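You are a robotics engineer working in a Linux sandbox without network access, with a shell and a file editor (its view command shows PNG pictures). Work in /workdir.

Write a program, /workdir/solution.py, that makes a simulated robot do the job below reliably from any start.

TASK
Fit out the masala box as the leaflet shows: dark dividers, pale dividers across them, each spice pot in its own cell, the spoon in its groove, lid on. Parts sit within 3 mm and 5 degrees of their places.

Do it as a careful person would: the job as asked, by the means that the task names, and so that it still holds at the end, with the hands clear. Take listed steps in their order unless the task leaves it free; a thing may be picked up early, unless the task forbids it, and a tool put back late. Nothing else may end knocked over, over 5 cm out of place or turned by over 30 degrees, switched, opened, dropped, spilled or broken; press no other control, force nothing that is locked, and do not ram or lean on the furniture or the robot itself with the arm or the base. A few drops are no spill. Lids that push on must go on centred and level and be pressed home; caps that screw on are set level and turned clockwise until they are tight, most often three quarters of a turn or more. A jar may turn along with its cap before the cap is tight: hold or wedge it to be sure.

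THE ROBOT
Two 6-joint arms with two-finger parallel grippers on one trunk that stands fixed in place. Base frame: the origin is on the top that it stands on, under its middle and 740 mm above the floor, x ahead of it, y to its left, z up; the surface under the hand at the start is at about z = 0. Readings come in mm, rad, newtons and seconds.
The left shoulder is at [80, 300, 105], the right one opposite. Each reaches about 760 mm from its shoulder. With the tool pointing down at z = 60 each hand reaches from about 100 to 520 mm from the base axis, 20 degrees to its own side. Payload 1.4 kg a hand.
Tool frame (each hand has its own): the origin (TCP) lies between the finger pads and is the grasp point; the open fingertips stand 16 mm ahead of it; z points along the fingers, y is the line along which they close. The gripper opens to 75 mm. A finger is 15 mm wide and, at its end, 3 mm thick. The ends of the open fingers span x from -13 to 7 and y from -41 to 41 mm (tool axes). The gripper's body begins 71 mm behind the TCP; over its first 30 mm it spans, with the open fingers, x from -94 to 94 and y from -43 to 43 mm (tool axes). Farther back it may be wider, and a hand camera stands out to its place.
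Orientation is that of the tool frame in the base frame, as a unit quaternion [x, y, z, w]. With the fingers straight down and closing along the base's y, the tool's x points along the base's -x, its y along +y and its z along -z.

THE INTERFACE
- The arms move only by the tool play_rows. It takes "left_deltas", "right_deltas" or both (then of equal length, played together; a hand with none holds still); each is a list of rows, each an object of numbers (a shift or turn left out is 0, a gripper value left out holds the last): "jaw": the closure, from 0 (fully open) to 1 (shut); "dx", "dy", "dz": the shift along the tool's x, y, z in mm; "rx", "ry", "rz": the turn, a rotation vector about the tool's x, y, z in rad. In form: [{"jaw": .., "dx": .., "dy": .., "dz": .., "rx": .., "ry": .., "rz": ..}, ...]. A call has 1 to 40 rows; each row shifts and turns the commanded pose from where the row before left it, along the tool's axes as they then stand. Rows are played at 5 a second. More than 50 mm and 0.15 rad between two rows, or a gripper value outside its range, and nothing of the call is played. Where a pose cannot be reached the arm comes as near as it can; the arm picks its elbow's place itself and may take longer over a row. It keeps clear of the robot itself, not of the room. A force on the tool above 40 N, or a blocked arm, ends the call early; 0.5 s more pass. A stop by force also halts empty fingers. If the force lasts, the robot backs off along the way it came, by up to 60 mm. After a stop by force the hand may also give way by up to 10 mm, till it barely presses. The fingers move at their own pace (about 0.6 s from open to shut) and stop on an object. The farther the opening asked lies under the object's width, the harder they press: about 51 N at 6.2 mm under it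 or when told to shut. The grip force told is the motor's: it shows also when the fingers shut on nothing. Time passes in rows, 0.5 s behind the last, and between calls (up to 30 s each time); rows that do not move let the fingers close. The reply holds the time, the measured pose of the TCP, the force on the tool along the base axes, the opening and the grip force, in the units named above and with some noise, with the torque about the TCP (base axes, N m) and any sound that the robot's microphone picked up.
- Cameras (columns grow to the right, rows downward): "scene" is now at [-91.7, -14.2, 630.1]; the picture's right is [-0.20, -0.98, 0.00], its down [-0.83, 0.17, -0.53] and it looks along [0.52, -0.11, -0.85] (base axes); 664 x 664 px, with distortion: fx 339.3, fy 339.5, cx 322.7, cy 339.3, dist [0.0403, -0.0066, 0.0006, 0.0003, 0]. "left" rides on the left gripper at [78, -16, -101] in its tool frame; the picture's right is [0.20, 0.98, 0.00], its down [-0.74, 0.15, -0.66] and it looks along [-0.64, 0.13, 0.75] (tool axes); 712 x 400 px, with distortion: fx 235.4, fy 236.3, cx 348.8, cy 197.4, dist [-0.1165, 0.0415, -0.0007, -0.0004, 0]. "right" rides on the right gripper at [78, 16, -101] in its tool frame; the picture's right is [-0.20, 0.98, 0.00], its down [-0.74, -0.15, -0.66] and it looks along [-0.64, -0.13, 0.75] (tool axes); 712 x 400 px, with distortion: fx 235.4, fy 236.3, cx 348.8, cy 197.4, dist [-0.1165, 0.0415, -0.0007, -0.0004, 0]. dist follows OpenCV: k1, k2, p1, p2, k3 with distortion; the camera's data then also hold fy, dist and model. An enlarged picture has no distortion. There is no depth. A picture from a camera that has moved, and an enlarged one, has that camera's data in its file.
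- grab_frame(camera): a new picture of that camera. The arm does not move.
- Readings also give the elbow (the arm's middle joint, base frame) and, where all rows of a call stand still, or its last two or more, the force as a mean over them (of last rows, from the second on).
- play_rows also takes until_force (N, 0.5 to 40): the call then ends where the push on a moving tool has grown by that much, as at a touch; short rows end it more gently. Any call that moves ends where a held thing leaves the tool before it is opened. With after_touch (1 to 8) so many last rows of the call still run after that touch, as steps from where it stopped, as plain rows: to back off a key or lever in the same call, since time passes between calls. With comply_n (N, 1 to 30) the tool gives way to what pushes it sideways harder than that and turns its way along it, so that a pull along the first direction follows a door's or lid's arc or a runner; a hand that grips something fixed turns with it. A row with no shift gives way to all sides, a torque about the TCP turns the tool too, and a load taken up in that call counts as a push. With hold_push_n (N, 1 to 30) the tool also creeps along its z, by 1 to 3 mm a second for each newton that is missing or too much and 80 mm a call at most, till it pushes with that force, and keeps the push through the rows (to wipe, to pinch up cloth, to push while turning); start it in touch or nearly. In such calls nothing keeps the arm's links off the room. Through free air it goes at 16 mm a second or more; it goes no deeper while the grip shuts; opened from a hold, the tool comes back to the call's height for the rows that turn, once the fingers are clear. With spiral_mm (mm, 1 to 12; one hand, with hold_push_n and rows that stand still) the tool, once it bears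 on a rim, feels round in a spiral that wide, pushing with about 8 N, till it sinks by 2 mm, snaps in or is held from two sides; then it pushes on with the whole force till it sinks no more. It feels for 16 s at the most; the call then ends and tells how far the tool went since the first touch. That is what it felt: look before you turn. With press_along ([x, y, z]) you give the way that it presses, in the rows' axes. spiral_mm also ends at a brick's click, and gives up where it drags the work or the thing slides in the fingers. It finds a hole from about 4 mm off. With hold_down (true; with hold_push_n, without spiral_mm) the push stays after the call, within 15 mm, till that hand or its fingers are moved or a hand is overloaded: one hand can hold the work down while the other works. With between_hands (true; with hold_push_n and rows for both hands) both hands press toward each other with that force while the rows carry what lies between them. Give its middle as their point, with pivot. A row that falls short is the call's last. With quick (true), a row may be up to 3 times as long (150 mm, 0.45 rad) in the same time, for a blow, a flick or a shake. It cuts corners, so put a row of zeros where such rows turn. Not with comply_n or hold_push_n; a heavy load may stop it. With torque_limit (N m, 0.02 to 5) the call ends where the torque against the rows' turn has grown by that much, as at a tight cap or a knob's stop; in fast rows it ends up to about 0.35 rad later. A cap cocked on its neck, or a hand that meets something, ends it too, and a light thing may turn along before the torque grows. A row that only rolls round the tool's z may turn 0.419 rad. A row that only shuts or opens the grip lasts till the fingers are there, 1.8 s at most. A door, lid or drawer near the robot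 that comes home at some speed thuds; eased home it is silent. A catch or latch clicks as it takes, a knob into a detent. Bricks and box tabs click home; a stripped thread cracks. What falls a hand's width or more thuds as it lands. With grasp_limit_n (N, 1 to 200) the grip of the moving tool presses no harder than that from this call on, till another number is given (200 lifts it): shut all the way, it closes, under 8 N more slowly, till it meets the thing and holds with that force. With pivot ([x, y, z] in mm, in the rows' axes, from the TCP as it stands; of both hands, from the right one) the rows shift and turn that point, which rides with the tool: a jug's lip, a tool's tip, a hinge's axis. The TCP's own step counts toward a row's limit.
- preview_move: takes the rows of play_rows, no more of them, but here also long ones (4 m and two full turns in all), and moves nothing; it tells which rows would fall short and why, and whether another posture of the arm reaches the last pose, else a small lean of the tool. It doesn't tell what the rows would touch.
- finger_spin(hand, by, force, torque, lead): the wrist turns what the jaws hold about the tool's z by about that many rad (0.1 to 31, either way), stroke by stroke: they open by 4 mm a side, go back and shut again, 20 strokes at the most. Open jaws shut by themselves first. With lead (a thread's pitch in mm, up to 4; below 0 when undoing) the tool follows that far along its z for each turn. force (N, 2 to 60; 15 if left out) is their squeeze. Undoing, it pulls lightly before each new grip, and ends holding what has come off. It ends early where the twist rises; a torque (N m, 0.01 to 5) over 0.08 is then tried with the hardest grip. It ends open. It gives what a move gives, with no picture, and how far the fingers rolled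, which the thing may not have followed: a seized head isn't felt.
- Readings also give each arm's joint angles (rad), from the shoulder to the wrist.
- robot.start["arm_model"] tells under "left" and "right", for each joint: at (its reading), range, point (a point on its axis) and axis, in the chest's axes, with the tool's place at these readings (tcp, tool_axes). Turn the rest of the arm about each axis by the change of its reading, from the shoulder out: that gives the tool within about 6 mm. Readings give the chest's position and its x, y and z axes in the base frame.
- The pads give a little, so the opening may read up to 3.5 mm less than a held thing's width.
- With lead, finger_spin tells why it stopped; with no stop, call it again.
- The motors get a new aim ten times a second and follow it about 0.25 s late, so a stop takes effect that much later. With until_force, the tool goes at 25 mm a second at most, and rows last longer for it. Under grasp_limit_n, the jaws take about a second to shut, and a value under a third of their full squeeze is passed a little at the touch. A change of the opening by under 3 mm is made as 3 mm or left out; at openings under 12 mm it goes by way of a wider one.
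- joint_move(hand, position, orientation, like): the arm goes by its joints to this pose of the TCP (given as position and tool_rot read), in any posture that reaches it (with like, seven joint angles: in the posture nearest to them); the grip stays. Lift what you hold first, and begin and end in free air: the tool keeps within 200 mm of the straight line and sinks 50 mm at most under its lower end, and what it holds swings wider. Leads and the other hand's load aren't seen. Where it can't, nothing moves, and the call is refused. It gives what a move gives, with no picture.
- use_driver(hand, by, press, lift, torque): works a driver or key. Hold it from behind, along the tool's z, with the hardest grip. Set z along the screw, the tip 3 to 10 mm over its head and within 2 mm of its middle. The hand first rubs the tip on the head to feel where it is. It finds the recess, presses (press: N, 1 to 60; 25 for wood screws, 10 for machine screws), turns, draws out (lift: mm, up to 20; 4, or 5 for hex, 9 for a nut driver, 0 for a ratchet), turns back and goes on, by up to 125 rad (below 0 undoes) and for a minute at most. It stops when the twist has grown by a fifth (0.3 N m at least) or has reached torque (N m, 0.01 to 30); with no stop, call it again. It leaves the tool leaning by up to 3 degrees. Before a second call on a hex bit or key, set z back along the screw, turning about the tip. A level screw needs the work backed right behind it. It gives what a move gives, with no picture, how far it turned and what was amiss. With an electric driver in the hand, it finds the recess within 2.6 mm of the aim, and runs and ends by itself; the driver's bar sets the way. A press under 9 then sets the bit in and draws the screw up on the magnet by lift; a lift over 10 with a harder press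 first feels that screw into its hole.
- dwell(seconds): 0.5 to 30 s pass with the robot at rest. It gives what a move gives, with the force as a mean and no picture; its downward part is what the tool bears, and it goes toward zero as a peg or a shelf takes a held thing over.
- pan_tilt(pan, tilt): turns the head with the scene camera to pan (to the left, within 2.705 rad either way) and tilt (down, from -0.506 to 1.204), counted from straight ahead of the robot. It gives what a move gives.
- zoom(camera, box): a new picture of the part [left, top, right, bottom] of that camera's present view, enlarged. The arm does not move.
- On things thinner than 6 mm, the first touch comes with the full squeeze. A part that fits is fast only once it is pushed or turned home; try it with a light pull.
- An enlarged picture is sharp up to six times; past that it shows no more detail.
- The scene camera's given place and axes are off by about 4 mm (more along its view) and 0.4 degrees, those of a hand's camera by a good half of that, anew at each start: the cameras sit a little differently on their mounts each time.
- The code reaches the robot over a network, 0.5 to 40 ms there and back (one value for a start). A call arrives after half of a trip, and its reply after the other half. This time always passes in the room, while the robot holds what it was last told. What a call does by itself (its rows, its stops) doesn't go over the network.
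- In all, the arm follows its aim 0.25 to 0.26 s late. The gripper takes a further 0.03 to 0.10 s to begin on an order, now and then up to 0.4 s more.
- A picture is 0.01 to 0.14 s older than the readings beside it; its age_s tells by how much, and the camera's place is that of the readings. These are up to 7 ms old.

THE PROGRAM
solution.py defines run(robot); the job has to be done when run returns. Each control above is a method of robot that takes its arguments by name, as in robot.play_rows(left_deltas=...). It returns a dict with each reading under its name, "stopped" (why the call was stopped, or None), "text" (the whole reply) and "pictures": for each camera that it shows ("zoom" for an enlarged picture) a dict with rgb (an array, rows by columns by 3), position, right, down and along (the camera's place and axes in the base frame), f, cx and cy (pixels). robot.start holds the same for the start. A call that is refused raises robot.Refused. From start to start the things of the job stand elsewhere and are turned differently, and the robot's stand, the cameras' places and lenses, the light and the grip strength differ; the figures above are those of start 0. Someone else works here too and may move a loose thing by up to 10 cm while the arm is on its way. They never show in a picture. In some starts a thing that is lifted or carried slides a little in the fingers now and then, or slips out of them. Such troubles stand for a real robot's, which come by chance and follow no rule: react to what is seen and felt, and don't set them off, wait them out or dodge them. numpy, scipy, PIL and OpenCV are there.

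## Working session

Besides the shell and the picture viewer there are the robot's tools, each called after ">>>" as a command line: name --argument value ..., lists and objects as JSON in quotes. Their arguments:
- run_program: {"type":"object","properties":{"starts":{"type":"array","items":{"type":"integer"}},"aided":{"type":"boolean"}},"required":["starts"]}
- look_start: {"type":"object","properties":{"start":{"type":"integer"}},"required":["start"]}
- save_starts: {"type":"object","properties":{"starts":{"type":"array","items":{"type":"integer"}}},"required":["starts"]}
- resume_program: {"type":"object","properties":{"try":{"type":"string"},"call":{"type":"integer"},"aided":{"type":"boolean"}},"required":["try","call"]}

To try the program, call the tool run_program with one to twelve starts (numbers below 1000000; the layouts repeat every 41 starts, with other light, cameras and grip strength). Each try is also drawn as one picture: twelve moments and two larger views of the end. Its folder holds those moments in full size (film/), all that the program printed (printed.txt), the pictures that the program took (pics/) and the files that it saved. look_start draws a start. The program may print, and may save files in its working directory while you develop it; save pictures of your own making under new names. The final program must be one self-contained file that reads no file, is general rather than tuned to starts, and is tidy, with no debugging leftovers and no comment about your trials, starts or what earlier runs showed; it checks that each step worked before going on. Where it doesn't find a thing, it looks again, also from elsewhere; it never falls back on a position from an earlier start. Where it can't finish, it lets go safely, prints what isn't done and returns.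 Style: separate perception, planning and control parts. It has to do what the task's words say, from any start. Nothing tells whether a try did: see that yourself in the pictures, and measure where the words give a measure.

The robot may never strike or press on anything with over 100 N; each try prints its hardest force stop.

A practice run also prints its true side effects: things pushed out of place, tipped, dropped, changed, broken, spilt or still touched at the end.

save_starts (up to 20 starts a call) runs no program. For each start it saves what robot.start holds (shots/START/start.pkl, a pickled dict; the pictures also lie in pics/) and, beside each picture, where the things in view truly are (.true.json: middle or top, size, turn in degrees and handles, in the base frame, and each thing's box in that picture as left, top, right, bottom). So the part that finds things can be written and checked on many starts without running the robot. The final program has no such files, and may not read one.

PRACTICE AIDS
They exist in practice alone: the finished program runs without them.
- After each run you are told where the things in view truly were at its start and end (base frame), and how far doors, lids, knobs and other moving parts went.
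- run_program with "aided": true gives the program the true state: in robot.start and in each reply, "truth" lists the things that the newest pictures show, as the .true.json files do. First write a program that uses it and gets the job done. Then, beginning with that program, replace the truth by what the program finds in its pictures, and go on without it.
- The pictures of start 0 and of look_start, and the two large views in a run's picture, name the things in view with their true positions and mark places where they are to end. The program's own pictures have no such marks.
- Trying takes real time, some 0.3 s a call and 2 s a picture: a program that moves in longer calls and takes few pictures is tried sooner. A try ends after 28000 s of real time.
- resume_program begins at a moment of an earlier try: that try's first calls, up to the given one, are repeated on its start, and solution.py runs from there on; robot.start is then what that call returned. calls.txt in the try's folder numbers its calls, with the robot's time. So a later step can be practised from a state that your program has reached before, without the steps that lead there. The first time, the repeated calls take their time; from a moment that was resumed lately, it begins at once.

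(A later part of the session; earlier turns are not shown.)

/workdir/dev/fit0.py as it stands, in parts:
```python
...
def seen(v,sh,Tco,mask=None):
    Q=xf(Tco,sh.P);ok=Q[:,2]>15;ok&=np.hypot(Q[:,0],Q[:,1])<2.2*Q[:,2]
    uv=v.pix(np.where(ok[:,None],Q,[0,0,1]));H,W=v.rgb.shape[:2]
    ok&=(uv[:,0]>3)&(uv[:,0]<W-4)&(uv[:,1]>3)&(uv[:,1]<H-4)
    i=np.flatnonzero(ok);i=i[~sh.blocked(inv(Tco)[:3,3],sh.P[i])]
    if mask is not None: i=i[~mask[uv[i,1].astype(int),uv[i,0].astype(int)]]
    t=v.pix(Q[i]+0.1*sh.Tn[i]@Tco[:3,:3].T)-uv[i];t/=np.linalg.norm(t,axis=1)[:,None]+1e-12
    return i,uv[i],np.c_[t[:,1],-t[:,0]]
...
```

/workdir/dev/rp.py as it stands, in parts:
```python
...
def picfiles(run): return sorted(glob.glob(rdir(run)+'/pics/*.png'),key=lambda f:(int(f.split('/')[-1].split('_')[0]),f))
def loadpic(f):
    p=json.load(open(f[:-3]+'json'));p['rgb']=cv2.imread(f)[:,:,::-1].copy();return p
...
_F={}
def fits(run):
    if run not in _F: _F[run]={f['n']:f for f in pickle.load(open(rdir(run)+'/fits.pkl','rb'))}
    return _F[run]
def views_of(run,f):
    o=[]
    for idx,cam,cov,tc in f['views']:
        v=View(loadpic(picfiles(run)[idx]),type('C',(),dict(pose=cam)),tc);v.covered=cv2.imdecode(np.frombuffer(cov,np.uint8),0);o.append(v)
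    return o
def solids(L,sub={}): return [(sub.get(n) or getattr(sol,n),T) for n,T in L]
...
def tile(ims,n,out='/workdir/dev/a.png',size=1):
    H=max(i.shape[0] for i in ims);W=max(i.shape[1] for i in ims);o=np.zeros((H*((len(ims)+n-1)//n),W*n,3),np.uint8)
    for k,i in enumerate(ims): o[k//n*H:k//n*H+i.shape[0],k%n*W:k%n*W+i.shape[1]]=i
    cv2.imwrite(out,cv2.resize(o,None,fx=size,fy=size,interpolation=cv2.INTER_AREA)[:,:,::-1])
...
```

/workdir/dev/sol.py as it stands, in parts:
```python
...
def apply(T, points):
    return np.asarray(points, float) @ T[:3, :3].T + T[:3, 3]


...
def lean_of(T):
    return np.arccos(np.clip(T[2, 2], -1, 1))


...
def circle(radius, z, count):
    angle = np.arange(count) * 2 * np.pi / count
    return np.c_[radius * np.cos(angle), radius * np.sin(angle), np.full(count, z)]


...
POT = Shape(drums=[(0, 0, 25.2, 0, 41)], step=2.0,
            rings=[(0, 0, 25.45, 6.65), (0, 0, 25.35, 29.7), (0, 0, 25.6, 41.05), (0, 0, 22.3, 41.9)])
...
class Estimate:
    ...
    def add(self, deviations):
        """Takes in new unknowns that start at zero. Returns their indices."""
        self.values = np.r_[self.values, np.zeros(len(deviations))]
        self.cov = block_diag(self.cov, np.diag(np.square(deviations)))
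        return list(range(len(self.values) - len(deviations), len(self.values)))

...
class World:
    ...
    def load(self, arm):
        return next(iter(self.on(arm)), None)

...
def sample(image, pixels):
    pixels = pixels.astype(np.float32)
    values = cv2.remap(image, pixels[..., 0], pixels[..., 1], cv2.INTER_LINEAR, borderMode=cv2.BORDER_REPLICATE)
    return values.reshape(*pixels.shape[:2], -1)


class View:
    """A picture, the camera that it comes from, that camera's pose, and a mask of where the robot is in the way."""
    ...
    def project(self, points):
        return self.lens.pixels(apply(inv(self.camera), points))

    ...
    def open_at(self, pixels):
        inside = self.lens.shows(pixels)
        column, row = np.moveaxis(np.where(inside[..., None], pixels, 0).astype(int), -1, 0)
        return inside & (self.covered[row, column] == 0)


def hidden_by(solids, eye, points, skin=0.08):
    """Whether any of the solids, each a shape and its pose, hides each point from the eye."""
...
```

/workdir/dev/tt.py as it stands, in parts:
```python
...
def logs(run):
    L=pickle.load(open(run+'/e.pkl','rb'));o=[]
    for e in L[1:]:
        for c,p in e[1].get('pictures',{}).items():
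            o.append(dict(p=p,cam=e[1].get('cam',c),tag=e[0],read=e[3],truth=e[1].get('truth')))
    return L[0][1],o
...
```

```bash
cd /workdir/dev; cat hook.py; cat rp.py; grep -n "colour" ../runs/022_start12/log.txt | cut -c1-150
```

```text
# ---------------------------------- development harness ----------------------------------
import pickle, io, base64, time, traceback, sys, zlib
np.set_printoptions(precision=1, suppress=True, linewidth=200)
_LOG = []; _N = [0]; _JOB = [None]; _FITN = [0]; _SAVEFITS = [True]; _TRUTH = [None]
def log(*a):
    s = ' '.join(str(x) for x in a); _LOG.append(s)
def say(*a):
    log(*a); print(*a)
def v6(T):
    return np.r_[T[:3, 3], rotvec(T[:3, :3]) / DEG]
def xyz(T): return np.r_[T[:3, 3], yaw_of(T) / DEG, lean_of(T) / DEG]
_REC = []; _FITS = []; _PICN = [2]
_LAST = {}
def _watch(tr):
    for t in tr:
        if 'divider' in t['name'] and 'rack' not in t['name']: continue
        o = _LAST.get(t['name']); _LAST[t['name']] = t
        held = _JOB[0] is not None and any(isinstance(x.base, Arm) and x.name.split()[0 if x.kind == 'pot' else -1] in t['name'].split() for x in _JOB[0].world.things)
        if o and not held and (np.linalg.norm(np.subtract(o['centre'], t['centre'])) > 9 or abs(o['tilt'] - t['tilt']) > 8): log(f"   TRUTH {t['name']} {o['centre']} -> {t['centre']} yaw {o['yaw']}->{t['yaw']} tilt {t['tilt']}")
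class Proxy:
    def __init__(s, r): s._r = r; s.start = r.start; s.Refused = r.Refused
    def __getattr__(s, name):
        f = getattr(s._r, name)
        def call(**k):
            _N[0] += 1
            try: r = f(**k)
            except s._r.Refused as e:
                log(f'#{_N[0]} {name} REFUSED {e}'); raise
            if r.get('truth'): _watch(r['truth']); _TRUTH[0] = r['truth']
            o = f"#{_N[0]} t={r.get('clock', 0):.1f} {name} "
            if name == 'play_rows':
                h = 'left' if 'left_deltas' in k else 'right'; rows = k[h + '_deltas']
                o += f"{h[0]} n={len(rows)} jaw={[round(x['jaw'],2) for x in rows if 'jaw' in x]} {dict((a,b) for a,b in k.items() if 'deltas' not in a) or ''} p={np.array(r[h+'_position'])} F={np.array(r[h+'_ft_force'])} op={r[h+'_opening']} g={r[h+'_grasp_force']}"
            elif name in ('zoom', 'grab_frame'): o += str(list(k.values()))
            if name == 'preview_move':
                log(o + ('ok' if 'fall short' not in r['text'] else 'NO ' + r['text'][:150])); _REC.append((_N[0], name, k, r)); return r
            if r.get('stopped'): o += ' STOPPED ' + str(r['stopped'])
            t = r.get('text', '')
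            extra = [l for l in t.split('\n') if l and not any(l.startswith(p) for p in ('left_', 'right_', 'clock', 'chest', 'head pan', 'left joints allow', 'right joints allow'))]
            if name not in ('zoom', 'grab_frame') and extra: o += ' TXT ' + ' | '.join(extra)[:400]
            log(o)
            for p in r.get('pictures', {}).values(): _PICN[0] += 1; p['idx'] = _PICN[0]
            _REC.append((_N[0], name, k, {a: b for a, b in r.items() if a not in ('pictures', 'arm_model')}))
            return r
        return call
_fit_init = Fit.__init__
_NAMES = {id(v): k for k, v in list(globals().items()) if isinstance(v, Shape)}
def _fit(s, views, parts, guess, cov, others=(), starts=120):
    _fit_init(s, views, parts, guess, cov, others, starts); _FITN[0] += 1
    nm = _NAMES.get(id(parts[0][0]), 'fing') + (f'+{len(parts)-1}' if len(parts) > 1 else '')
    log(f'   fit{_FITN[0]} {nm} sc={s.score:.2f} n={s.count} moved={v6(inv(guess) @ s.pose)} at={xyz(s.pose)}')
    if len(parts) == 1 and _JOB[0] is not None:
        t = [t for t in _JOB[0].world.things if t.shape is parts[0][0] and isinstance(t.base, Arm)]
        b = truth('wooden masala box')
        if t and b and _JOB[0].world.box.known:
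            c = apply(s.pose, (0, 0, parts[0][0].bounds[:, 2].mean())); key = t[0].name.split()[0] if t[0].kind != 'lid' else 'lid'
            tt = min(truth(key) or [None], key=lambda x: x and np.linalg.norm(np.subtract(x['centre'], c)))
            if tt: _LOG[-1] += f" err(rel box)={c - _JOB[0].world.box.pose[:3, 3] - (np.subtract(tt['centre'], b[0]['centre']) + (0, 0, 17))} tilt {tt['tilt']}"
    _FITS.append(dict(n=_FITN[0], call=_N[0], name=nm, views=[(v.idx, v.camera.copy(), cv2.imencode('.png', v.covered)[1].tobytes(), v.tc) for v in views],
        parts=[(_NAMES.get(id(a)), T) for a, T in parts], others=[(_NAMES.get(id(a)), T) for a, T in s.others], guess=guess, cov=cov, starts=starts, pose=s.pose, score=s.score, count=s.count, truth=_TRUTH[0]))
_vinit = View.__init__
def _vi(s, picture, camera, tc=None): _vinit(s, picture, camera, tc); s.idx = picture.get('idx', 2); s.tc = tc
View.__init__ = _vi
Fit.__init__ = _fit
def _trace(cls, name):
    f = getattr(cls, name)
    def g(s, *a, **k):
        log(f'>> {name} ' + ' '.join(getattr(x, 'name', getattr(x, 'hand', '')) if not isinstance(x, Transfer) else f'[{x.arm.hand} tilt {np.degrees(np.arcsin(-x.grip[2,0])):.0f} cost {x.cost:.1f}]' for x in a))
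        return f(s, *a, **k)
    setattr(cls, name, g)
for _n, _f in list(vars(Job).items()):
    if callable(_f) and not _n.startswith('_') and _n not in ('measure', 'sight', 'check_grip', 'lost_grip', 'sink', 'search', 'line_up', 'lookouts', 'centre', 'visit', 'complete'): _trace(Job, _n)
_jinit = Job.__init__
def _ji(s, r): _JOB[0] = s; _jinit(s, r)
Job.__init__ = _ji
_tinit = Trouble.__init__
def _tr(s, *a): log('!! TROUBLE', *a); _tinit(s, *a)
Trouble.__init__ = _tr
_SH = {k: v for k, v in list(globals().items()) if isinstance(v, Shape)}
class _P(pickle.Pickler):
    def persistent_id(s, o):
        if isinstance(o, Proxy): return 'robot'
        if isinstance(o, Shape): return _NAMES.get(id(o))
        if isinstance(o, (View, Fit)): return 'none'
        if isinstance(o, type) and o.__module__ == Job.__module__: return 'cls:' + o.__name__
class _U(pickle.Unpickler):
    def persistent_load(s, i):
        if i == 'robot': return s.robot
        if i == 'none': return None
        return globals()[i[4:]] if i.startswith('cls:') else _SH[i]
def checkpoint(job, tag=''):
    b = io.BytesIO(); _P(b).dump(job); open(f'state_{_N[0]}.bin', 'wb').write(b.getvalue()); log(f'== checkpoint call {_N[0]} {tag}')
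def restore(robot, text, n):
    u = _U(io.BytesIO(zlib.decompress(base64.b64decode(text)))); u.robot = robot; _N[0] = n; _JOB[0] = u.load(); return _JOB[0]
def truth(name):
    return [t for t in (_TRUTH[0] or []) if name in t['name']]
_run = run
def run(robot):
    t0 = time.time(); r = Proxy(robot)
    try: globals().get('experiment', _run)(r)
    except BaseException: log(traceback.format_exc()); print(traceback.format_exc().split("\n")[-2][:100])
    for t in _TRUTH[0] or []: log('END', t['name'], t['centre'], t['yaw'], t['tilt'])
    open('log.txt', 'w').write('\n'.join(_LOG) + '\n'); pickle.dump(_REC, open('rec.pkl', 'wb')); pickle.dump(_FITS, open('fits.pkl', 'wb'))
    pickle.dump({a: b for a, b in robot.start.items() if a != 'pictures'}, open('start.pkl', 'wb'))
    print(f'calls {_N[0]} real {time.time() - t0:.0f}s')
_HELD = {}
def _held(tr):
    J = _JOB[0]
    if J is None: return
    for x in J.world.things:
        if isinstance(x.base, Arm):
            key = x.name.split()[0] if x.kind != 'lid' else 'lid'
            c = apply(x.pose, (0, 0, x.shape.bounds[:, 2].mean()))
            tt = min([t for t in tr if key in t['name'].split() and 'rest' not in t['name']] or [None], key=lambda t: t and np.linalg.norm(np.subtract(t['centre'], c)))
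            if tt:
                p = apply(inv(x.base.pose), tt['centre']); o = _HELD.get(x); _HELD[x] = p
                if o is not None and np.linalg.norm(p - o) > 3: log(f"   HELD {x.name} moved {p - o} tilt {tt['tilt']} z {tt['centre'][2]}")
        else: _HELD.pop(x, None)
_take0 = Hands._take
def _take1(s, reply):
    r = _take0(s, reply)
    if reply.get('truth'): _held(reply['truth'])
    return r
Hands._take = _take1
# offline helpers: pictures of a run, replay, refit
import pickle,glob,json,sys,os
sys.path.insert(0,'/workdir/dev')
import sol
from sol import *
np.set_printoptions(precision=1,suppress=True,linewidth=190)
def rdir(r): return r if os.path.isdir(r) else glob.glob(f'/workdir/runs/{r}')[0]
def picfiles(run): return sorted(glob.glob(rdir(run)+'/pics/*.png'),key=lambda f:(int(f.split('/')[-1].split('_')[0]),f))
def loadpic(f):
    p=json.load(open(f[:-3]+'json'));p['rgb']=cv2.imread(f)[:,:,::-1].copy();return p
class Replay:
    class Refused(Exception): pass
    def __init__(s,run,start=None):
        s.rec=pickle.load(open(rdir(run)+'/rec.pkl','rb'));s.files=picfiles(run);s.k=0;s.p=3
        s.start=pickle.load(open(start or rdir(run)+'/start.pkl','rb'))
        s.start['pictures']={c:loadpic(f) for c,f in zip(('left','right','scene'),s.files)}
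    def __getattr__(s,name):
        def call(**k):
            n,nm,kk,r=s.rec[s.k];s.k+=1
            assert nm==name,(n,nm,name)
            r=dict(r)
            if name in('zoom','grab_frame'):
                r['pictures']={'zoom' if name=='zoom' else k['camera']:loadpic(s.files[s.p])};s.p+=1
            return r
        return call
_F={}
def fits(run):
    if run not in _F: _F[run]={f['n']:f for f in pickle.load(open(rdir(run)+'/fits.pkl','rb'))}
    return _F[run]
def views_of(run,f):
    o=[]
    for idx,cam,cov,tc in f['views']:
        v=View(loadpic(picfiles(run)[idx]),type('C',(),dict(pose=cam)),tc);v.covered=cv2.imdecode(np.frombuffer(cov,np.uint8),0);o.append(v)
    return o
def solids(L,sub={}): return [(sub.get(n) or getattr(sol,n),T) for n,T in L]
def refit(run,n,sub={},**k):
    f=fits(run)[n];a=dict(views=views_of(run,f),parts=solids(f['parts'],sub),guess=f['guess'],cov=f['cov'],others=solids(f['others'],sub),starts=f['starts']);a.update(k)
    return Fit(**a)
def stored(run,n):
    f=fits(run)[n];o=Fit.__new__(Fit);o.views=views_of(run,f);o.parts=solids(f['parts']);o.others=solids(f['others']);o.pose=f['pose'];o.random=np.random.default_rng(0);o.score=f['score'];return o
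def gam(im,g=0.6): return (255*(im/255.)**g).astype(np.uint8)
def draw(fit,k=0,sc=1,crop=None,label=''):
    v=fit.views[k];im=gam(np.clip(np.exp(v.logs)-8,0,255));im[v.covered>0]=im[v.covered>0]*0.7
    im=cv2.resize(im,None,fx=sc,fy=sc,interpolation=cv2.INTER_CUBIC);P=(fit._edges(v,2500)[1]+.5)*sc-.5
    for p in P: cv2.circle(im,tuple((p*16).astype(int)),8,(0,255,0),-1,cv2.LINE_AA,4)
    if crop and len(P):
        c=np.clip((P.min(0)+P.max(0))/2-np.array(crop)/2,0,np.maximum(np.array(im.shape[1::-1])-crop,0)).astype(int);im=im[c[1]:c[1]+crop[1],c[0]:c[0]+crop[0]].copy()
    cv2.putText(im,f'{label} {fit.score:.2f}',(5,18),0,0.55,(255,255,255),2)
    return im
def tile(ims,n,out='/workdir/dev/a.png',size=1):
    H=max(i.shape[0] for i in ims);W=max(i.shape[1] for i in ims);o=np.zeros((H*((len(ims)+n-1)//n),W*n,3),np.uint8)
    for k,i in enumerate(ims): o[k//n*H:k//n*H+i.shape[0],k%n*W:k%n*W+i.shape[1]]=i
    cv2.imwrite(out,cv2.resize(o,None,fx=size,fy=size,interpolation=cv2.INTER_AREA)[:,:,::-1])
def v6(T): return np.r_[T[:3,3],rotvec(T[:3,:3])/DEG]
def xyz(T): return np.r_[T[:3,3],yaw_of(T)/DEG,lean_of(T)/DEG]
if __name__=='__main__':   # rp.py run ncols size n n n  -> overlays in a.png
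    run=sys.argv[1];tile([draw(stored(run,int(n)),label=n+fits(run)[int(n)]['name']) for n in sys.argv[4:]],int(sys.argv[2]),size=float(sys.argv[3]))
50:   colour beige [ 20.3 -15.7  11.5] gap 0.17 next 0.28 scene
51:   colour green [-15.5 -52.4  40.4] gap 0.23 next 0.33 scene
52:   colour orange [ 57.8 -52.1  20.6] gap 0.29 next 0.45 scene
53:   colour red [104.3 -17.  -42.4] gap 0.19 next 0.52 scene
54:   colour white [  5.8  -3.8 -12.8] gap 0.31 next 0.30 scene
55:   colour yellow [ 27.8 -84.9  47.9] gap 0.45 next 0.48 scene
74:   colour brown [ 12.9 -29.2  63.1] gap 0.59 next 0.17 scene
75:   colour pink [59.1 18.7 18.9] gap 0.20 next 0.60 scene
76:   colour yellow [ 23.8 -70.8  56.1] gap 0.57 next 0.37 scene
77:   colour black [ 0.1 -2.  81. ] gap 0.80 next 0.16 scene
86:   colour brown [ 12.8 -29.2  65. ] gap 0.60 next 0.18 scene
87:   colour yellow [ 24.9 -77.9  56.6] gap 0.52 next 0.43 scene
88:   colour black [ 0.1 -1.9 82.9] gap 0.81 next 0.17 scene
99:   colour brown [ 12.8 -29.1  58.3] gap 0.57 next 0.15 scene
100:   colour yellow [ 23.4 -67.3  51.6] gap 0.59 next 0.34 scene
101:   colour black [ 0.8 -2.9 75.4] gap 0.77 next 0.13 scene
122:   colour brown [ 11.4 -31.1  19.6] gap 0.40 next 0.05 left
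183:   colour black [  8.4 -28.5  20. ] gap 0.52 next 0.06 left
184:   colour brown [  8.4 -29.   18.2] gap 0.41 next 0.07 left
239:   colour yellow [  8.4 -25.3  40.4] gap 0.94 next 0.08 right
240:   colour brown [ 39.5 -21.8   8.3] gap 0.31 next 0.30 right
241:   colour black [ 4.6 -2.2 -8.4] gap 0.35 next 0.29 right
248:   colour yellow [  8.2 -20.7  56.3] gap 0.98 next 0.15 right
255:   colour yellow [62.  -5.6  6.9] gap 1.12 next 0.24 right
698:   colour yellow [ 12.8 -29.1  62.8] gap 0.92 next 0.17 scene
703:   colour yellow [ 12.5 -29.3  65. ] gap 0.92 next 0.18 scene
708:   colour yellow [ 12.9 -28.9  57.5] gap 0.91 next 0.14 scene
715:   colour yellow [ 11.2 -30.7  39.4] gap 0.89 next 0.05 left
754:   colour yellow [ 10.2 -30.5  27.1] gap 0.89 next 0.02 left
795:   colour yellow [ 12.3 -27.3  26.7] gap 0.91 next 0.02 right
802:   colour yellow [ 10.3 -22.8  46. ] gap 0.96 next 0.10 right
809:   colour yellow [62.9 -5.5  1. ] gap 1.13 next 0.22 right
1117:   colour orange [ 12.8 -29.5  62.7] gap 0.78 next 0.17 scene
1118:   colour yellow [ 24.7 -72.5  54.1] gap 0.56 next 0.38 scene
1119:   colour black [ 0.5 -2.7 79.9] gap 0.79 next 0.16 scene
1130:   colour orange [ 12.7 -29.1  62.4] gap 0.78 next 0.17 scene
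1131:   colour yellow [ 24.6 -72.2  54. ] gap 0.56 next 0.38 scene
1132:   colour black [ 0.6 -2.7 79.7] gap 0.79 next 0.16 scene
1141:   colour orange [ 12.7 -28.6  64.5] gap 0.79 next 0.18 scene
1142:   colour yellow [ 25.3 -80.6  55.1] gap 0.50 next 0.45 scene
1143:   colour black [ 0.6 -2.8 82. ] gap 0.80 next 0.17 scene
1154:   colour orange [ 12.9 -29.4  56.7] gap 0.76 next 0.14 scene
1155:   colour yellow [ 23.6 -68.   49.5] gap 0.59 next 0.34 scene
1156:   colour black [ 0.7 -2.9 74. ] gap 0.76 next 0.13 scene
1177:   colour black [  0.2 -25.   40.3] gap 0.62 next 0.14 left
1198:   colour black [ 11.6 -31.   30.5] gap 0.58 next 0.01 left
1259:   colour black [  2.3 -30.4  36. ] gap 0.61 next 0.10 left
1322:   colour black [ 12.1 -26.9  20.4] gap 0.52 next 0.05 right
1343:   colour black [ 10.1 -22.2  50. ] gap 0.65 next 0.12 right
1344:   colour orange [ 16.3 -37.1  48.7] gap 0.69 next 0.12 right
1585:   colour orange [ 13.2 -29.   62. ] gap 0.78 next 0.17 scene
1586:   colour yellow [ 25.8 -75.3  50.8] gap 0.53 next 0.40 scene
1587:   colour black [ 0.5 -2.8 79.5] gap 0.79 next 0.15 scene
1596:   colour orange [ 12.6 -29.1  64.5] gap 0.79 next 0.18 scene
1597:   colour yellow [ 26.6 -82.9  51.7] gap 0.47 next 0.46 scene
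1598:   colour black [ 0.6 -2.8 81.5] gap 0.80 next 0.16 scene
1609:   colour orange [ 13.2 -29.   55.4] gap 0.76 next 0.13 scene
1610:   colour yellow [ 25.1 -71.3  45.2] gap 0.56 next 0.36 scene
1611:   colour black [ 0.7 -3.  73.1] gap 0.76 next 0.12 scene
1632:   colour black [  6.8 -28.8  36.3] gap 0.60 next 0.06 left
1653:   colour black [ 11.6 -30.9  19.1] gap 0.53 next 0.05 left
1714:   colour black [  8.5 -30.5  32.4] gap 0.59 next 0.04 left
1777:   colour orange [ 12.2 -26.9  21.5] gap 0.71 next 0.05 right
1778:   colour black [ 2.1 -0.5 37.7] gap 0.58 next 0.07 right
1799:   colour black [ 10.1 -22.3  45.8] gap 0.63 next 0.11 right
1800:   colour orange [ 15.8 -37.3  44.9] gap 0.69 next 0.11 right
2040:   colour orange [ 12.7 -29.2  61.2] gap 0.78 next 0.16 scene
2041:   colour yellow [ 26.  -75.3  49.2] gap 0.53 next 0.40 scene
2042:   colour black [ 0.8 -2.9 78.3] gap 0.79 next 0.15 scene
2051:   colour orange [ 12.8 -29.1  63.8] gap 0.78 next 0.17 scene
2052:   colour yellow [ 27.  -83.9  50.3] gap 0.46 next 0.47 scene
2053:   colour black [ 0.9 -3.  80.8] gap 0.80 next 0.16 scene
2064:   colour orange [ 12.9 -29.4  54.7] gap 0.76 next 0.13 scene
2065:   colour yellow [ 25.2 -70.5  43.9] gap 0.56 next 0.36 scene
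2066:   colour black [ 0.7 -3.  71.8] gap 0.75 next 0.12 scene
2087:   colour black [ 11.6 -30.7  27.3] gap 0.56 next 0.01 left
2148:   colour black [  9.8 -30.8  32.2] gap 0.59 next 0.03 left
2211:   colour black [ 12.2 -27.   16.7] gap 0.50 next 0.07 right
2232:   colour black [ 10.3 -22.4  46.7] gap 0.64 next 0.11 right
2233:   colour orange [ 16.2 -37.1  49.2] gap 0.69 next 0.12 right
2295:   colour orange [ 12.9 -29.4  61.1] gap 0.77 next 0.16 scene
2296:   colour yellow [ 26.3 -77.   48.8] gap 0.51 next 0.41 scene
2297:   colour black [ 0.7 -2.9 78.3] gap 0.79 next 0.15 scene
2306:   colour orange [ 12.6 -29.1  63.6] gap 0.78 next 0.17 scene
2307:   colour yellow [ 27.4 -84.9  49.5] gap 0.45 next 0.48 scene
2308:   colour black [ 0.8 -3.  80.5] gap 0.80 next 0.16 scene
2319:   colour orange [ 13.  -29.   54.6] gap 0.76 next 0.13 scene
2320:   colour yellow [ 25.  -71.7  44. ] gap 0.55 next 0.37 scene
2321:   colour black [ 0.7 -2.9 72. ] gap 0.75 next 0.12 scene
2342:   colour black [  8.7 -29.4  32. ] gap 0.58 next 0.04 left
2363:   colour black [ 11.6 -31.   20.8] gap 0.53 next 0.04 left
2424:   colour black [  6.9 -30.3  37.8] gap 0.61 next 0.07 left
2487:   colour black [ 12.4 -26.8  28.5] gap 0.56 next 0.03 right
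2508:   colour black [ 10.  -22.3  54.6] gap 0.68 next 0.14 right
2509:   colour orange [ 12.2 -37.4  57.2] gap 0.74 next 0.15 right
2569:   colour orange [ 12.8 -29.3  61. ] gap 0.78 next 0.16 scene
2570:   colour yellow [ 26.  -77.5  49. ] gap 0.51 next 0.42 scene
2571:   colour black [ 0.8 -2.9 78.4] gap 0.79 next 0.15 scene
2580:   colour orange [ 12.7 -29.2  63.5] gap 0.78 next 0.17 scene
2581:   colour yellow [ 27.3 -84.8  49.5] gap 0.46 next 0.48 scene
2582:   colour black [ 0.8 -2.8 80.5] gap 0.80 next 0.16 scene
2593:   colour orange [ 13.1 -28.8  54.4] gap 0.76 next 0.13 scene
2594:   colour yellow [ 25.5 -70.7  43.6] gap 0.56 next 0.36 scene
2595:   colour black [ 0.7 -2.9 72. ] gap 0.76 next 0.12 scene
2616:   colour black [  8.7 -29.6  39.1] gap 0.62 next 0.06 left
2637:   colour black [ 11.7 -30.6  25.1] gap 0.55 next 0.02 left
2698:   colour black [ 10.  -30.5  32.3] gap 0.59 next 0.03 left
2761:   colour orange [ 12.2 -27.   19.8] gap 0.70 next 0.05 right
2762:   colour black [ 0.1 -0.4 38.5] gap 0.59 next 0.07 right
2783:   colour black [ 10.4 -22.2  54.7] gap 0.68 next 0.14 right
2784:   colour orange [ 13.3 -36.8  57.3] gap 0.74 next 0.15 right
2863:   colour orange [ 12.8 -29.4  61. ] gap 0.77 next 0.16 scene
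2864:   colour yellow [ 26.  -78.2  49. ] gap 0.51 next 0.42 scene
2865:   colour black [ 0.8 -2.9 78.3] gap 0.79 next 0.15 scene
2874:   colour orange [ 12.6 -29.3  63.4] gap 0.78 next 0.17 scene
2875:   colour yellow [ 27.2 -84.4  49.6] gap 0.46 next 0.47 scene
2876:   colour black [ 0.8 -3.  80.5] gap 0.80 next 0.16 scene
2887:   colour orange [ 12.8 -29.6  54.9] gap 0.76 next 0.13 scene
2888:   colour yellow [ 25.3 -71.1  43.9] gap 0.56 next 0.36 scene
2889:   colour black [ 0.7 -2.8 72. ] gap 0.75 next 0.12 scene
2910:   colour black [ 11.7 -30.7  28.4] gap 0.57 next 0.01 left
2971:   colour black [  6.8 -31.1  35.5] gap 0.60 next 0.06 left
3034:   colour orange [ 12.2 -26.8  22.5] gap 0.71 next 0.04 right
3035:   colour black [ 2.1 -0.5 39.4] gap 0.59 next 0.06 right
3056:   colour black [ 10.3 -21.9  54.9] gap 0.68 next 0.15 right
3057:   colour orange [ 10.  -37.1  58.5] gap 0.76 next 0.16 right
3119:   colour orange [ 12.9 -29.2  60.9] gap 0.77 next 0.16 scene
3120:   colour yellow [ 26.2 -77.4  48.7] gap 0.51 next 0.42 scene
3121:   colour black [ 0.8 -3.  78.4] gap 0.79 next 0.15 scene
3130:   colour orange [ 12.8 -29.4  63.3] gap 0.78 next 0.17 scene
3131:   colour yellow [ 27.2 -85.1  49.6] gap 0.45 next 0.48 scene
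3132:   colour black [ 0.8 -2.9 80.6] gap 0.80 next 0.16 scene
3143:   colour orange [ 12.8 -28.9  54.6] gap 0.76 next 0.13 scene
3144:   colour yellow [ 25.4 -71.   43.9] gap 0.56 next 0.36 scene
3145:   colour black [ 0.7 -2.9 72. ] gap 0.76 next 0.12 scene
3166:   colour black [  6.9 -29.7  34.4] gap 0.59 next 0.06 left
3187:   colour black [ 11.6 -30.8  21.6] gap 0.54 next 0.04 left
3248:   colour black [ 10.1 -30.8  24.4] gap 0.55 next 0.03 left
3311:   colour orange [ 12.2 -26.8  27.1] gap 0.71 next 0.03 right
3312:   colour black [ 0.9 -0.6 45.8] gap 0.63 next 0.04 right
3333:   colour black [ 10.2 -22.3  48.5] gap 0.65 next 0.12 right
3334:   colour orange [ 13.  -37.9  56.4] gap 0.73 next 0.15 right
3402:   colour orange [ 12.8 -29.1  60.9] gap 0.78 next 0.16 scene
3403:   colour yellow [ 25.9 -77.6  49.1] gap 0.51 next 0.42 scene
3404:   colour black [ 0.7 -2.8 78.4] gap 0.79 next 0.15 scene
3413:   colour orange [ 12.8 -29.1  63.4] gap 0.78 next 0.17 scene
3414:   colour yellow [ 27.2 -85.   49.7] gap 0.45 next 0.48 scene
3415:   colour black [ 0.8 -2.9 80.5] gap 0.80 next 0.16 scene
3426:   colour orange [ 12.6 -29.5  54.9] gap 0.76 next 0.13 scene
3427:   colour yellow [ 25.4 -71.2  43.8] gap 0.55 next 0.36 scene
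3428:   colour black [ 0.6 -2.9 72.1] gap 0.76 next 0.12 scene
3449:   colour black [  9.5 -29.7  29.6] gap 0.57 next 0.03 left
3470:   colour orange [ 11.7 -31.1  22.4] gap 0.69 next 0.03 left
3471:   colour black [ 0.  -0.  45.1] gap 0.62 next 0.05 left
3532:   colour black [ 10.  -30.2  33.6] gap 0.59 next 0.03 left
3595:   colour black [ 12.1 -26.8  31.5] gap 0.57 next 0.03 right
3616:   colour black [ 10.1 -22.1  47.1] gap 0.64 next 0.11 right
3617:   colour orange [ 15.9 -37.5  44.2] gap 0.68 next 0.10 right
```

```bash
cd /workdir/dev; cat > c1.py <<'E'
from rp import *
ims=[]
for r in sys.argv[1:]:
    f=picfiles(r);ims.append(loadpic(f[2])['rgb'])
tile(ims,2,size=1)
E
python3 c1.py 022_start12 022_start33; ls ../runs/022_start12/pics | head -20 | tr '\n' ' '; ls ../shots | tr '\n' ' '
```

```text
000_left.json 000_left.png 000_right.json 000_right.png 000_scene.json 000_scene.png 001_left.json 001_left.png 002_zoom.json 002_zoom.png 003_right.json 003_right.png 004_zoom.json 004_zoom.png 005_scene.json 005_scene.png 006_zoom.json 006_zoom.png 007_zoom.json 007_zoom.png 0 1 10 11 12 13 14 15 16 17 18 19 2 20 21 22 23 24 25 26 27 28 29 3 30 31 32 33 34 35 36 37 38 39 4 5 6 7 8 9 
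```

View /workdir/dev/a.png

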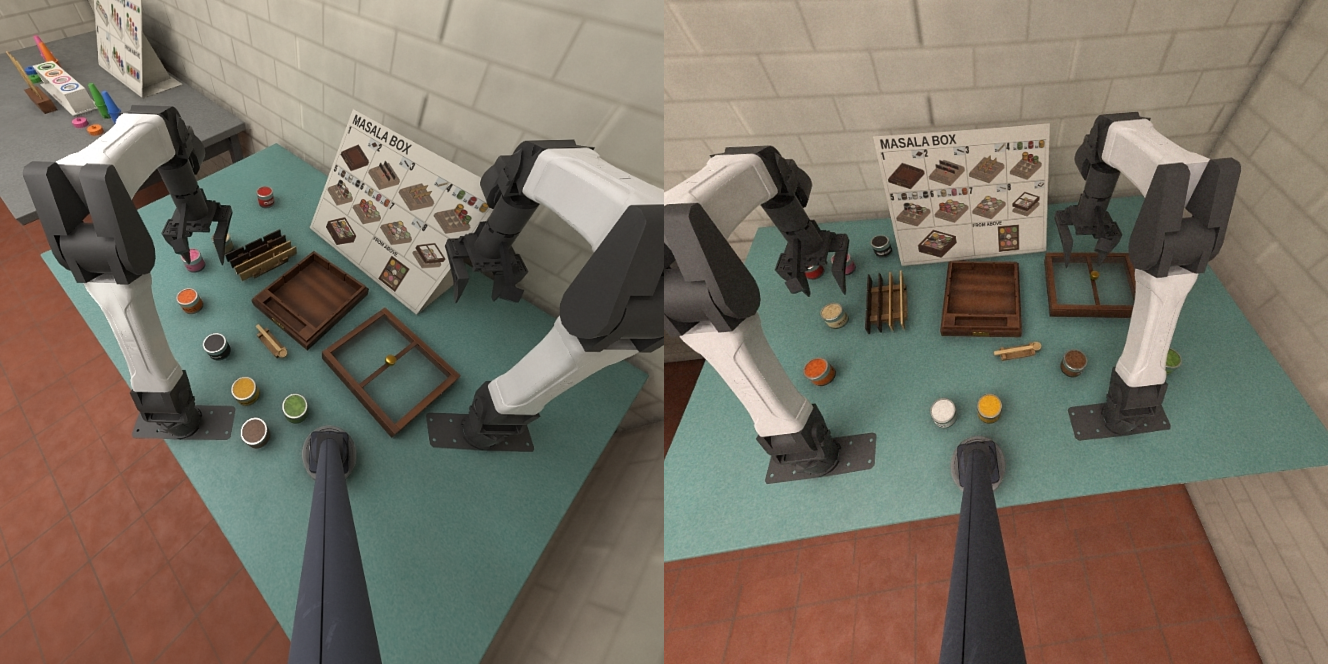

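```bash
cd /workdir/dev; cat > c2.py <<'E'
from rp import *
ims=[]
for run in sys.argv[1:]:
  k=0
  for n,f in fits(run).items():
    if f['name']=='POT' and f['score']>0.55 and k<9:
        idx,cam,_,_=f['views'][0];p=loadpic(picfiles(run)[idx]);v=View(p,type('C',(),dict(pose=cam)),None)
        c=v.project(apply(f['pose'],(0,0,25))).astype(int);im=cv2.copyMakeBorder(p['rgb'],110,110,110,110,0)[c[1]:c[1]+220,c[0]:c[0]+220]
        if im.shape[:2]==(220,220): ims.append(im);k+=1
  ims+= [np.zeros((220,220,3),np.uint8)]*(9-k)
tile(ims,9,size=0.8)
E
python3 c2.py 022_start12 022_start33 022_start35 022_start29 022_start21
```

```text
(no output)
```

View /workdir/dev/a.png

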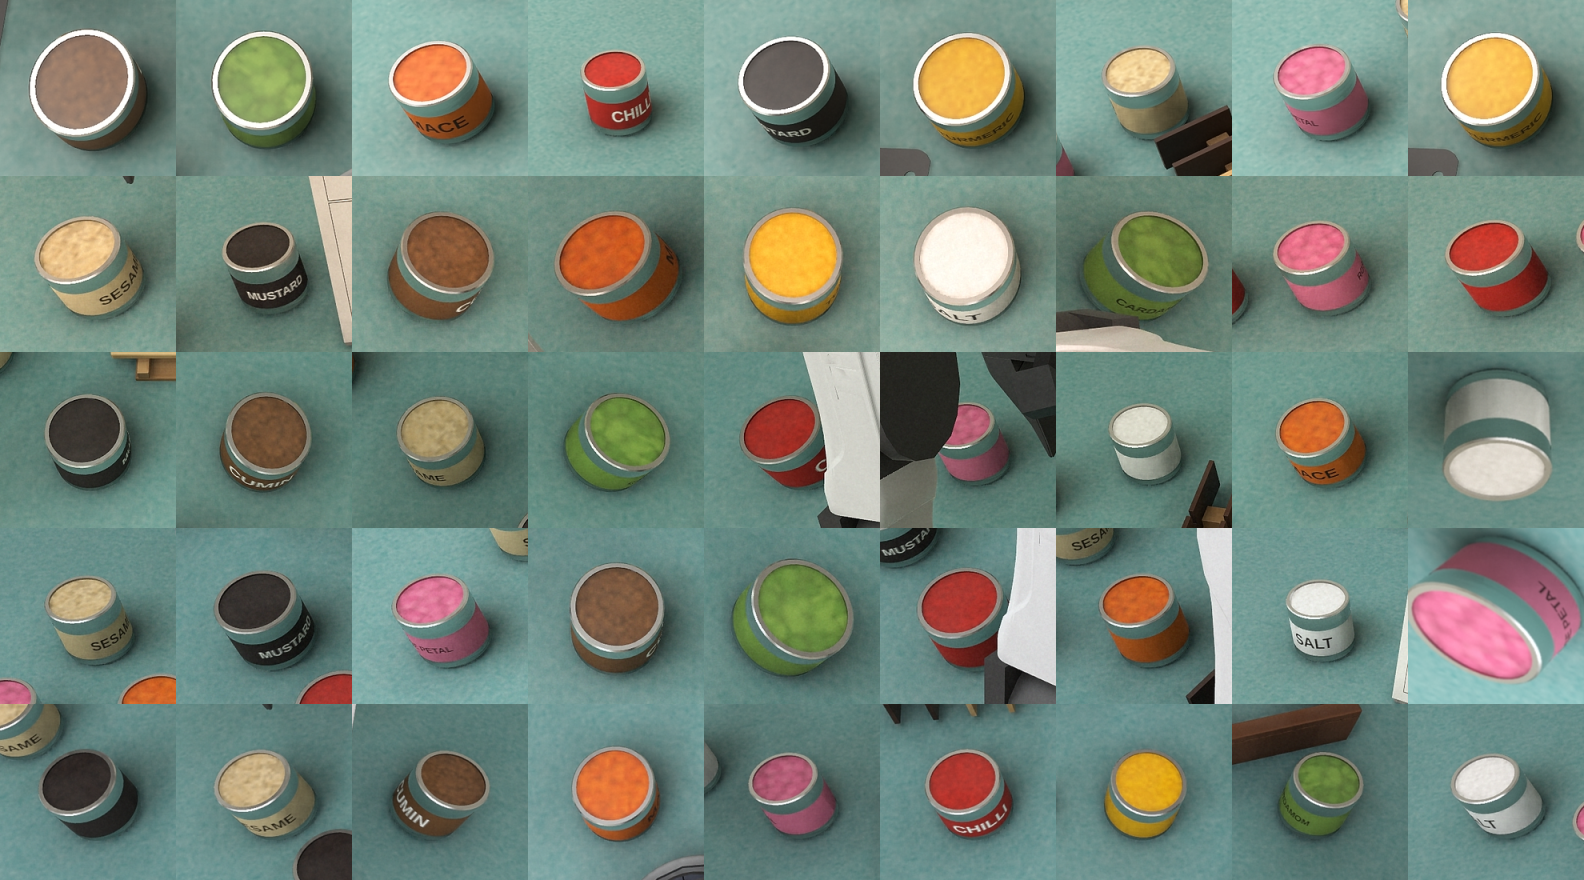

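```bash
cd /workdir/dev; cat s/40_fitting.py | sed -n 1,110p; sed -n 1,206p s/10_geometry.py | grep -n "^def \|^class \|    def " | cut -c1-140
```

```text
# ======================================================================================
# Perception: pictures, and fitting the parts' edges to them
# ======================================================================================

def camera_pose(picture):
    axes = np.array([picture["right"], picture["down"], picture["along"]]).T
    return pose(Rotation.from_matrix(axes).as_matrix(), picture["position"])


class Lens:
    def __init__(self, picture):
        self.size = np.array(picture["rgb"].shape[1::-1])
        self.f = np.array([picture["f"], picture.get("fy", picture["f"])])
        # A whole picture lies half a pixel off against the enlarged ones, which have no distortion.
        self.centre = np.array([picture["cx"], picture["cy"]]) - 0.5 * ("dist" in picture)
        self.dist = np.array(picture.get("dist", np.zeros(5)), float)

    def pixels(self, points):
        """Pixels of points in the camera's axes; those behind or beside it land far outside."""
        x, y = np.moveaxis(points[..., :2] / np.maximum(points[..., 2:], 1e-3), -1, 0)
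        k1, k2, p1, p2, k3 = self.dist
        r = np.minimum(x * x + y * y, 5.0)
        gain = 1 + r * (k1 + r * (k2 + r * k3))
        bent = np.stack([x * gain + 2 * p1 * x * y + p2 * (r + 2 * x * x),
                         y * gain + 2 * p2 * x * y + p1 * (r + 2 * y * y)], -1)
        return np.where(points[..., 2:] > 5, np.clip(bent * self.f + self.centre, -9999, 9999), -9999.0)

    def rays(self, pixels):
        K = np.array([[self.f[0], 0, self.centre[0]], [0, self.f[1], self.centre[1]], [0, 0, 1]])
        plane = cv2.undistortPoints(np.array(pixels, float)[:, None], K, self.dist)[:, 0]
        return np.c_[plane, np.ones(len(plane))]

    def shows(self, pixels, border=4):
        return ((pixels > border) & (pixels < self.size - 1 - border)).all(-1)


def chroma(logs):
    """Red and blue against green, which the light's strength does not change."""
    return logs[..., [0, 2]] - logs[..., 1:2]


def sample(image, pixels):
    pixels = pixels.astype(np.float32)
    values = cv2.remap(image, pixels[..., 0], pixels[..., 1], cv2.INTER_LINEAR, borderMode=cv2.BORDER_REPLICATE)
    return values.reshape(*pixels.shape[:2], -1)


class View:
    """A picture, the camera that it comes from, that camera's pose, and a mask of where the robot is in the way."""

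    def __init__(self, picture, source, table_chroma=None):
        self.lens, self.source, self.camera = Lens(picture), source, source.pose
        self.light = cv2.GaussianBlur(picture["rgb"].astype(np.float32) + 8, (0, 0), 0.6)
        self.logs = np.log(self.light)
        self.covered = np.zeros(self.logs.shape[:2], np.uint8)
        if table_chroma is not None:
            self.mark_table(table_chroma)

    def mark_table(self, table_chroma):
        """Rates each pixel from 0, the table's colour, to 1, that of something else."""
        unlike = np.linalg.norm(chroma(cv2.GaussianBlur(self.logs, (0, 0), 0.7)) - table_chroma, axis=-1)
        self.foreign = np.clip((unlike - 0.14) / 0.22, 0, 1).astype(np.float32)

    def project(self, points):
        return self.lens.pixels(apply(inv(self.camera), points))

    def on_level(self, pixels, z=0.0):
        """The points at height z that these pixels show."""
        rays = self.lens.rays(pixels) @ self.camera[:3, :3].T
        return self.camera[:3, 3] + rays * ((z - self.camera[2, 3]) / np.minimum(rays[:, 2:], -1e-3))

    def cover(self, points, margin=3.0):
        """Masks the convex hull of these points."""
        local = apply(inv(self.camera), points)
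        pixels = self.lens.pixels(local[local[:, 2] > 5])
        if len(pixels) >= 3:
            hull = cv2.convexHull(np.round(pixels).astype(np.int32))
            cv2.fillConvexPoly(self.covered, hull, 1)
            cv2.polylines(self.covered, [hull], True, 1, max(1, int(2 * margin)))

    def open_at(self, pixels):
        inside = self.lens.shows(pixels)
        column, row = np.moveaxis(np.where(inside[..., None], pixels, 0).astype(int), -1, 0)
        return inside & (self.covered[row, column] == 0)


def hidden_by(solids, eye, points, skin=0.08):
    """Whether any of the solids, each a shape and its pose, hides each point from the eye."""
    hidden = np.zeros(len(points), bool)
    for shape, T in solids:
        back = inv(T)
        hidden |= shape.hides(apply(back, eye), apply(back, points), skin)
    return hidden


def edge_peaks(image, pixels, normals, reach, stride, polarity=None, count=4):
    """The strongest steps of an image along each normal: their offsets in pixels and their sizes.

    Without a polarity any step counts, and its size is taken in proportion to the brightness.
    """
    offsets = np.arange(-reach - 2, reach + 3) * stride
    line = pixels[:, None] + offsets[:, None] * normals[:, None]
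    along = (normals[:, ::-1] * (-stride, stride))[:, None]
    profile = sum(sample(image, line + k * along) for k in range(-2, 3)) / 5
    step = profile[:, 2:] - profile[:, :-2]
    size = np.linalg.norm(step, axis=2) if polarity is None else step[..., 0] * polarity[:, None]
    before, here, after = size[:, :-2], size[:, 1:-1], size[:, 2:]
    peak = (here > before) & (here >= after) & (here > 0)
    between_pixels = np.where(peak, 0.5 * (before - after) / np.minimum(before - 2 * here + after, -1e-9), 0)
22:class Trouble(Exception):
30:def rot(vector):
34:def rx(angle):
38:def ry(angle):
42:def rz(angle):
46:def rotvec(R):
50:def pose(R=None, p=(0, 0, 0)):
58:def shift(x=0.0, y=0.0, z=0.0):
62:def flat(x, y, yaw=0.0, z=0.0):
70:def inv(T):
74:def apply(T, points):
78:def twist(change):
82:def change(A, B):
88:def adjoint(T):
94:def spread(shifts, turns):
99:def yaw_of(T):
103:def lean_of(T):
107:def grounded(T, z=0.0):
111:def apart(A, B):
116:def between(A, B, part):
121:def grid(*axes):
125:def circle(radius, z, count):
130:class Shape:
136:    def __init__(self, blocks=(), drums=(), rings=(), step=3.0, fewest=1):
151:    def _creases(self, fewest):
164:    def outline(self, eye):
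177:    def hides(self, eye, points, skin=0.08):
195:    def distance(self, points):
197:        def from_gaps(gaps):
```

```bash
cd /workdir/dev; cat > c3.py <<'E'
from rp import *
D=[]
for d in sorted(glob.glob('/workdir/runs/0[12]*')):
  try: F=fits(d)
  except Exception: continue
  files=picfiles(d);seen={}
  for n,f in F.items():
    if f['name']!='POT' or f['score']<0.55 or f['count']<80 or not f.get('truth'): continue
    T=f['pose']
    if abs(T[2,3])>14 or lean_of(T)>0.12: continue
    tr=[t for t in f['truth'] if t['name'].endswith('pot')]
    if not tr: continue
    t=min(tr,key=lambda t:np.hypot(*(np.array(t['centre'][:2])-T[:2,3])))
    if np.hypot(*(np.array(t['centre'][:2])-T[:2,3]))>22 or abs(t['centre'][2]-21)>2: continue
    idx=f['views'][0][0]
    if idx>=len(files): continue
    name=t['name'].split()[0];cam=f['views'][0][1];src='scene' if cam[2,3]>450 else 'hand'
    key=(name,src);seen.setdefault(key,set())
    if idx in seen[key] or len(seen[key])>=3: continue
    seen[key].add(idx)
    try: v=views_of(d,f)[0]
    except Exception as e: continue
    eye=v.camera[:3,3];others=solids([o for o in f['others'] if o[0]])
    def med(P,hide=True):
        px=v.project(P);ok=v.open_at(px)&~hidden_by(others+([(POT,T)] if hide else []),eye,P)
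        if ok.sum()<5: return np.full(3,np.nan),0,None
        return np.median(sample(v.logs,px[None,ok])[0],0),ok.mean(),(sample(v.logs,px[None,ok])[0],sample(v.foreign,px[None,ok])[0,:,0])
    top,a,_=med(apply(T,np.vstack([circle(r,42,r*2) for r in (5,11,17)])))
    B=np.vstack([circle(25.5,z,48) for z in (11,15,21,25)]);P=apply(T,B);nrm=(B*(1,1,0)/25.5)@T[:3,:3].T;w=(eye-P);w/=np.linalg.norm(w,axis=1)[:,None]
    face=(nrm*w).sum(1);band,b,_=med(P[face>0.12]) if (face>0.12).sum()>5 else (np.full(3,np.nan),0,None)
    _,c,raw=med(apply(T,np.vstack([circle(r,0,40) for r in (38,46,54,62)])))
    tab=np.median(raw[0][raw[1]<0.1],0) if raw and (raw[1]<0.1).sum()>10 else np.full(3,np.nan)
    bare=(v.foreign<0.05)&(v.covered==0);whole=np.median(v.logs[bare],0) if bare.sum()>2000 else np.full(3,np.nan)
    D.append(dict(run=d.split('/')[-1],n=n,name=name,src=src,top=top,a=a,band=band,b=b,face=face.max(),tab=tab,whole=whole,tc=f['views'][0][3]))
  del _F[d] if False else None
pickle.dump(D,open('c3.pkl','wb'));print(len(D))
E
sed -i '/del _F/d' c3.py; time python3 c3.py
```

```text
1605
real	1m20.159s
user	1m8.802s
sys	0m4.354s
```

```bash
cd /workdir/dev; cat > c4.py <<'E'
import pickle,numpy as np
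np.set_printoptions(precision=2,suppress=True,linewidth=190)
D=pickle.load(open('c3.pkl','rb'))
N=["yellow","red","green","black","white","brown","orange","pink","beige"]
print(len({d['run'].split('start')[1] for d in D}),'starts', sum(np.isnan(d['tab'][0]) for d in D),'no tab',sum(np.isnan(d['band'][0]) for d in D),'no band',sum(np.isnan(d['top'][0]) for d in D),'no top', sum(d['src']=='scene' for d in D))
def ch(l): return np.r_[l[0]-l[1],l[2]-l[1],l[1]]
for src in('scene','hand'):
  print(src,'table',np.nanmean([ch(d['tab']) for d in D if d['src']==src],0),np.nanstd([ch(d['tab']) for d in D if d['src']==src],0))
for n in N:
  E=[d for d in D if d['name']==n]
  o=n.ljust(7)
  for part in('top','band'):
    X=np.array([ch(d[part]-d['tab']) for d in E]);Y=np.array([ch(d[part]) for d in E])
    o+=f" {part} {np.nanmean(X,0)} sd {np.nanstd(X,0)} raw sd {np.nanstd(Y,0)[:2]}"
  print(o)
E
python3 c4.py
```

```text
36 starts 3 no tab 14 no band 2 no top 734
scene table [-0.27 -0.06  4.98] [0.03 0.02 0.11]
hand table [-0.26 -0.06  4.94] [0.03 0.02 0.12]
yellow  top [ 0.56 -1.35  0.15] sd [0.04 0.23 0.08] raw sd [0.03 0.24] band [ 0.51 -1.28 -0.14] sd [0.03 0.14 0.14] raw sd [0.03 0.14]
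red     top [ 1.26 -0.09 -0.85] sd [0.13 0.03 0.14] raw sd [0.13 0.03] band [ 1.27 -0.09 -1.24] sd [0.09 0.02 0.11] raw sd [0.09 0.03]
green   top [ 0.05 -0.65  0.01] sd [0.01 0.07 0.08] raw sd [0.03 0.08] band [ 0.04 -0.61 -0.16] sd [0.02 0.04 0.11] raw sd [0.03 0.04]
black   top [ 0.36 -0.03 -0.88] sd [0.04 0.02 0.16] raw sd [0.03 0.03] band [ 0.29 -0.03 -1.22] sd [0.04 0.02 0.13] raw sd [0.04 0.03]
white   top [0.29 0.   0.38] sd [0.02 0.01 0.09] raw sd [0.02 0.02] band [ 0.24 -0.01  0.04] sd [0.03 0.02 0.15] raw sd [0.03 0.03]
brown   top [ 0.6  -0.3  -0.54] sd [0.04 0.05 0.1 ] raw sd [0.04 0.05] band [ 0.54 -0.3  -0.7 ] sd [0.03 0.02 0.1 ] raw sd [0.03 0.04]
orange  top [ 0.95 -0.69 -0.37] sd [0.04 0.1  0.12] raw sd [0.04 0.11] band [ 0.86 -0.67 -0.69] sd [0.04 0.08 0.16] raw sd [0.04 0.09]
pink    top [ 0.89  0.25 -0.33] sd [0.04 0.02 0.11] raw sd [0.04 0.03] band [ 0.8   0.21 -0.59] sd [0.03 0.02 0.14] raw sd [0.03 0.03]
beige   top [ 0.4  -0.25  0.19] sd [0.02 0.02 0.1 ] raw sd [0.03 0.03] band [ 0.34 -0.23 -0.12] sd [0.02 0.01 0.15] raw sd [0.03 0.02]
```

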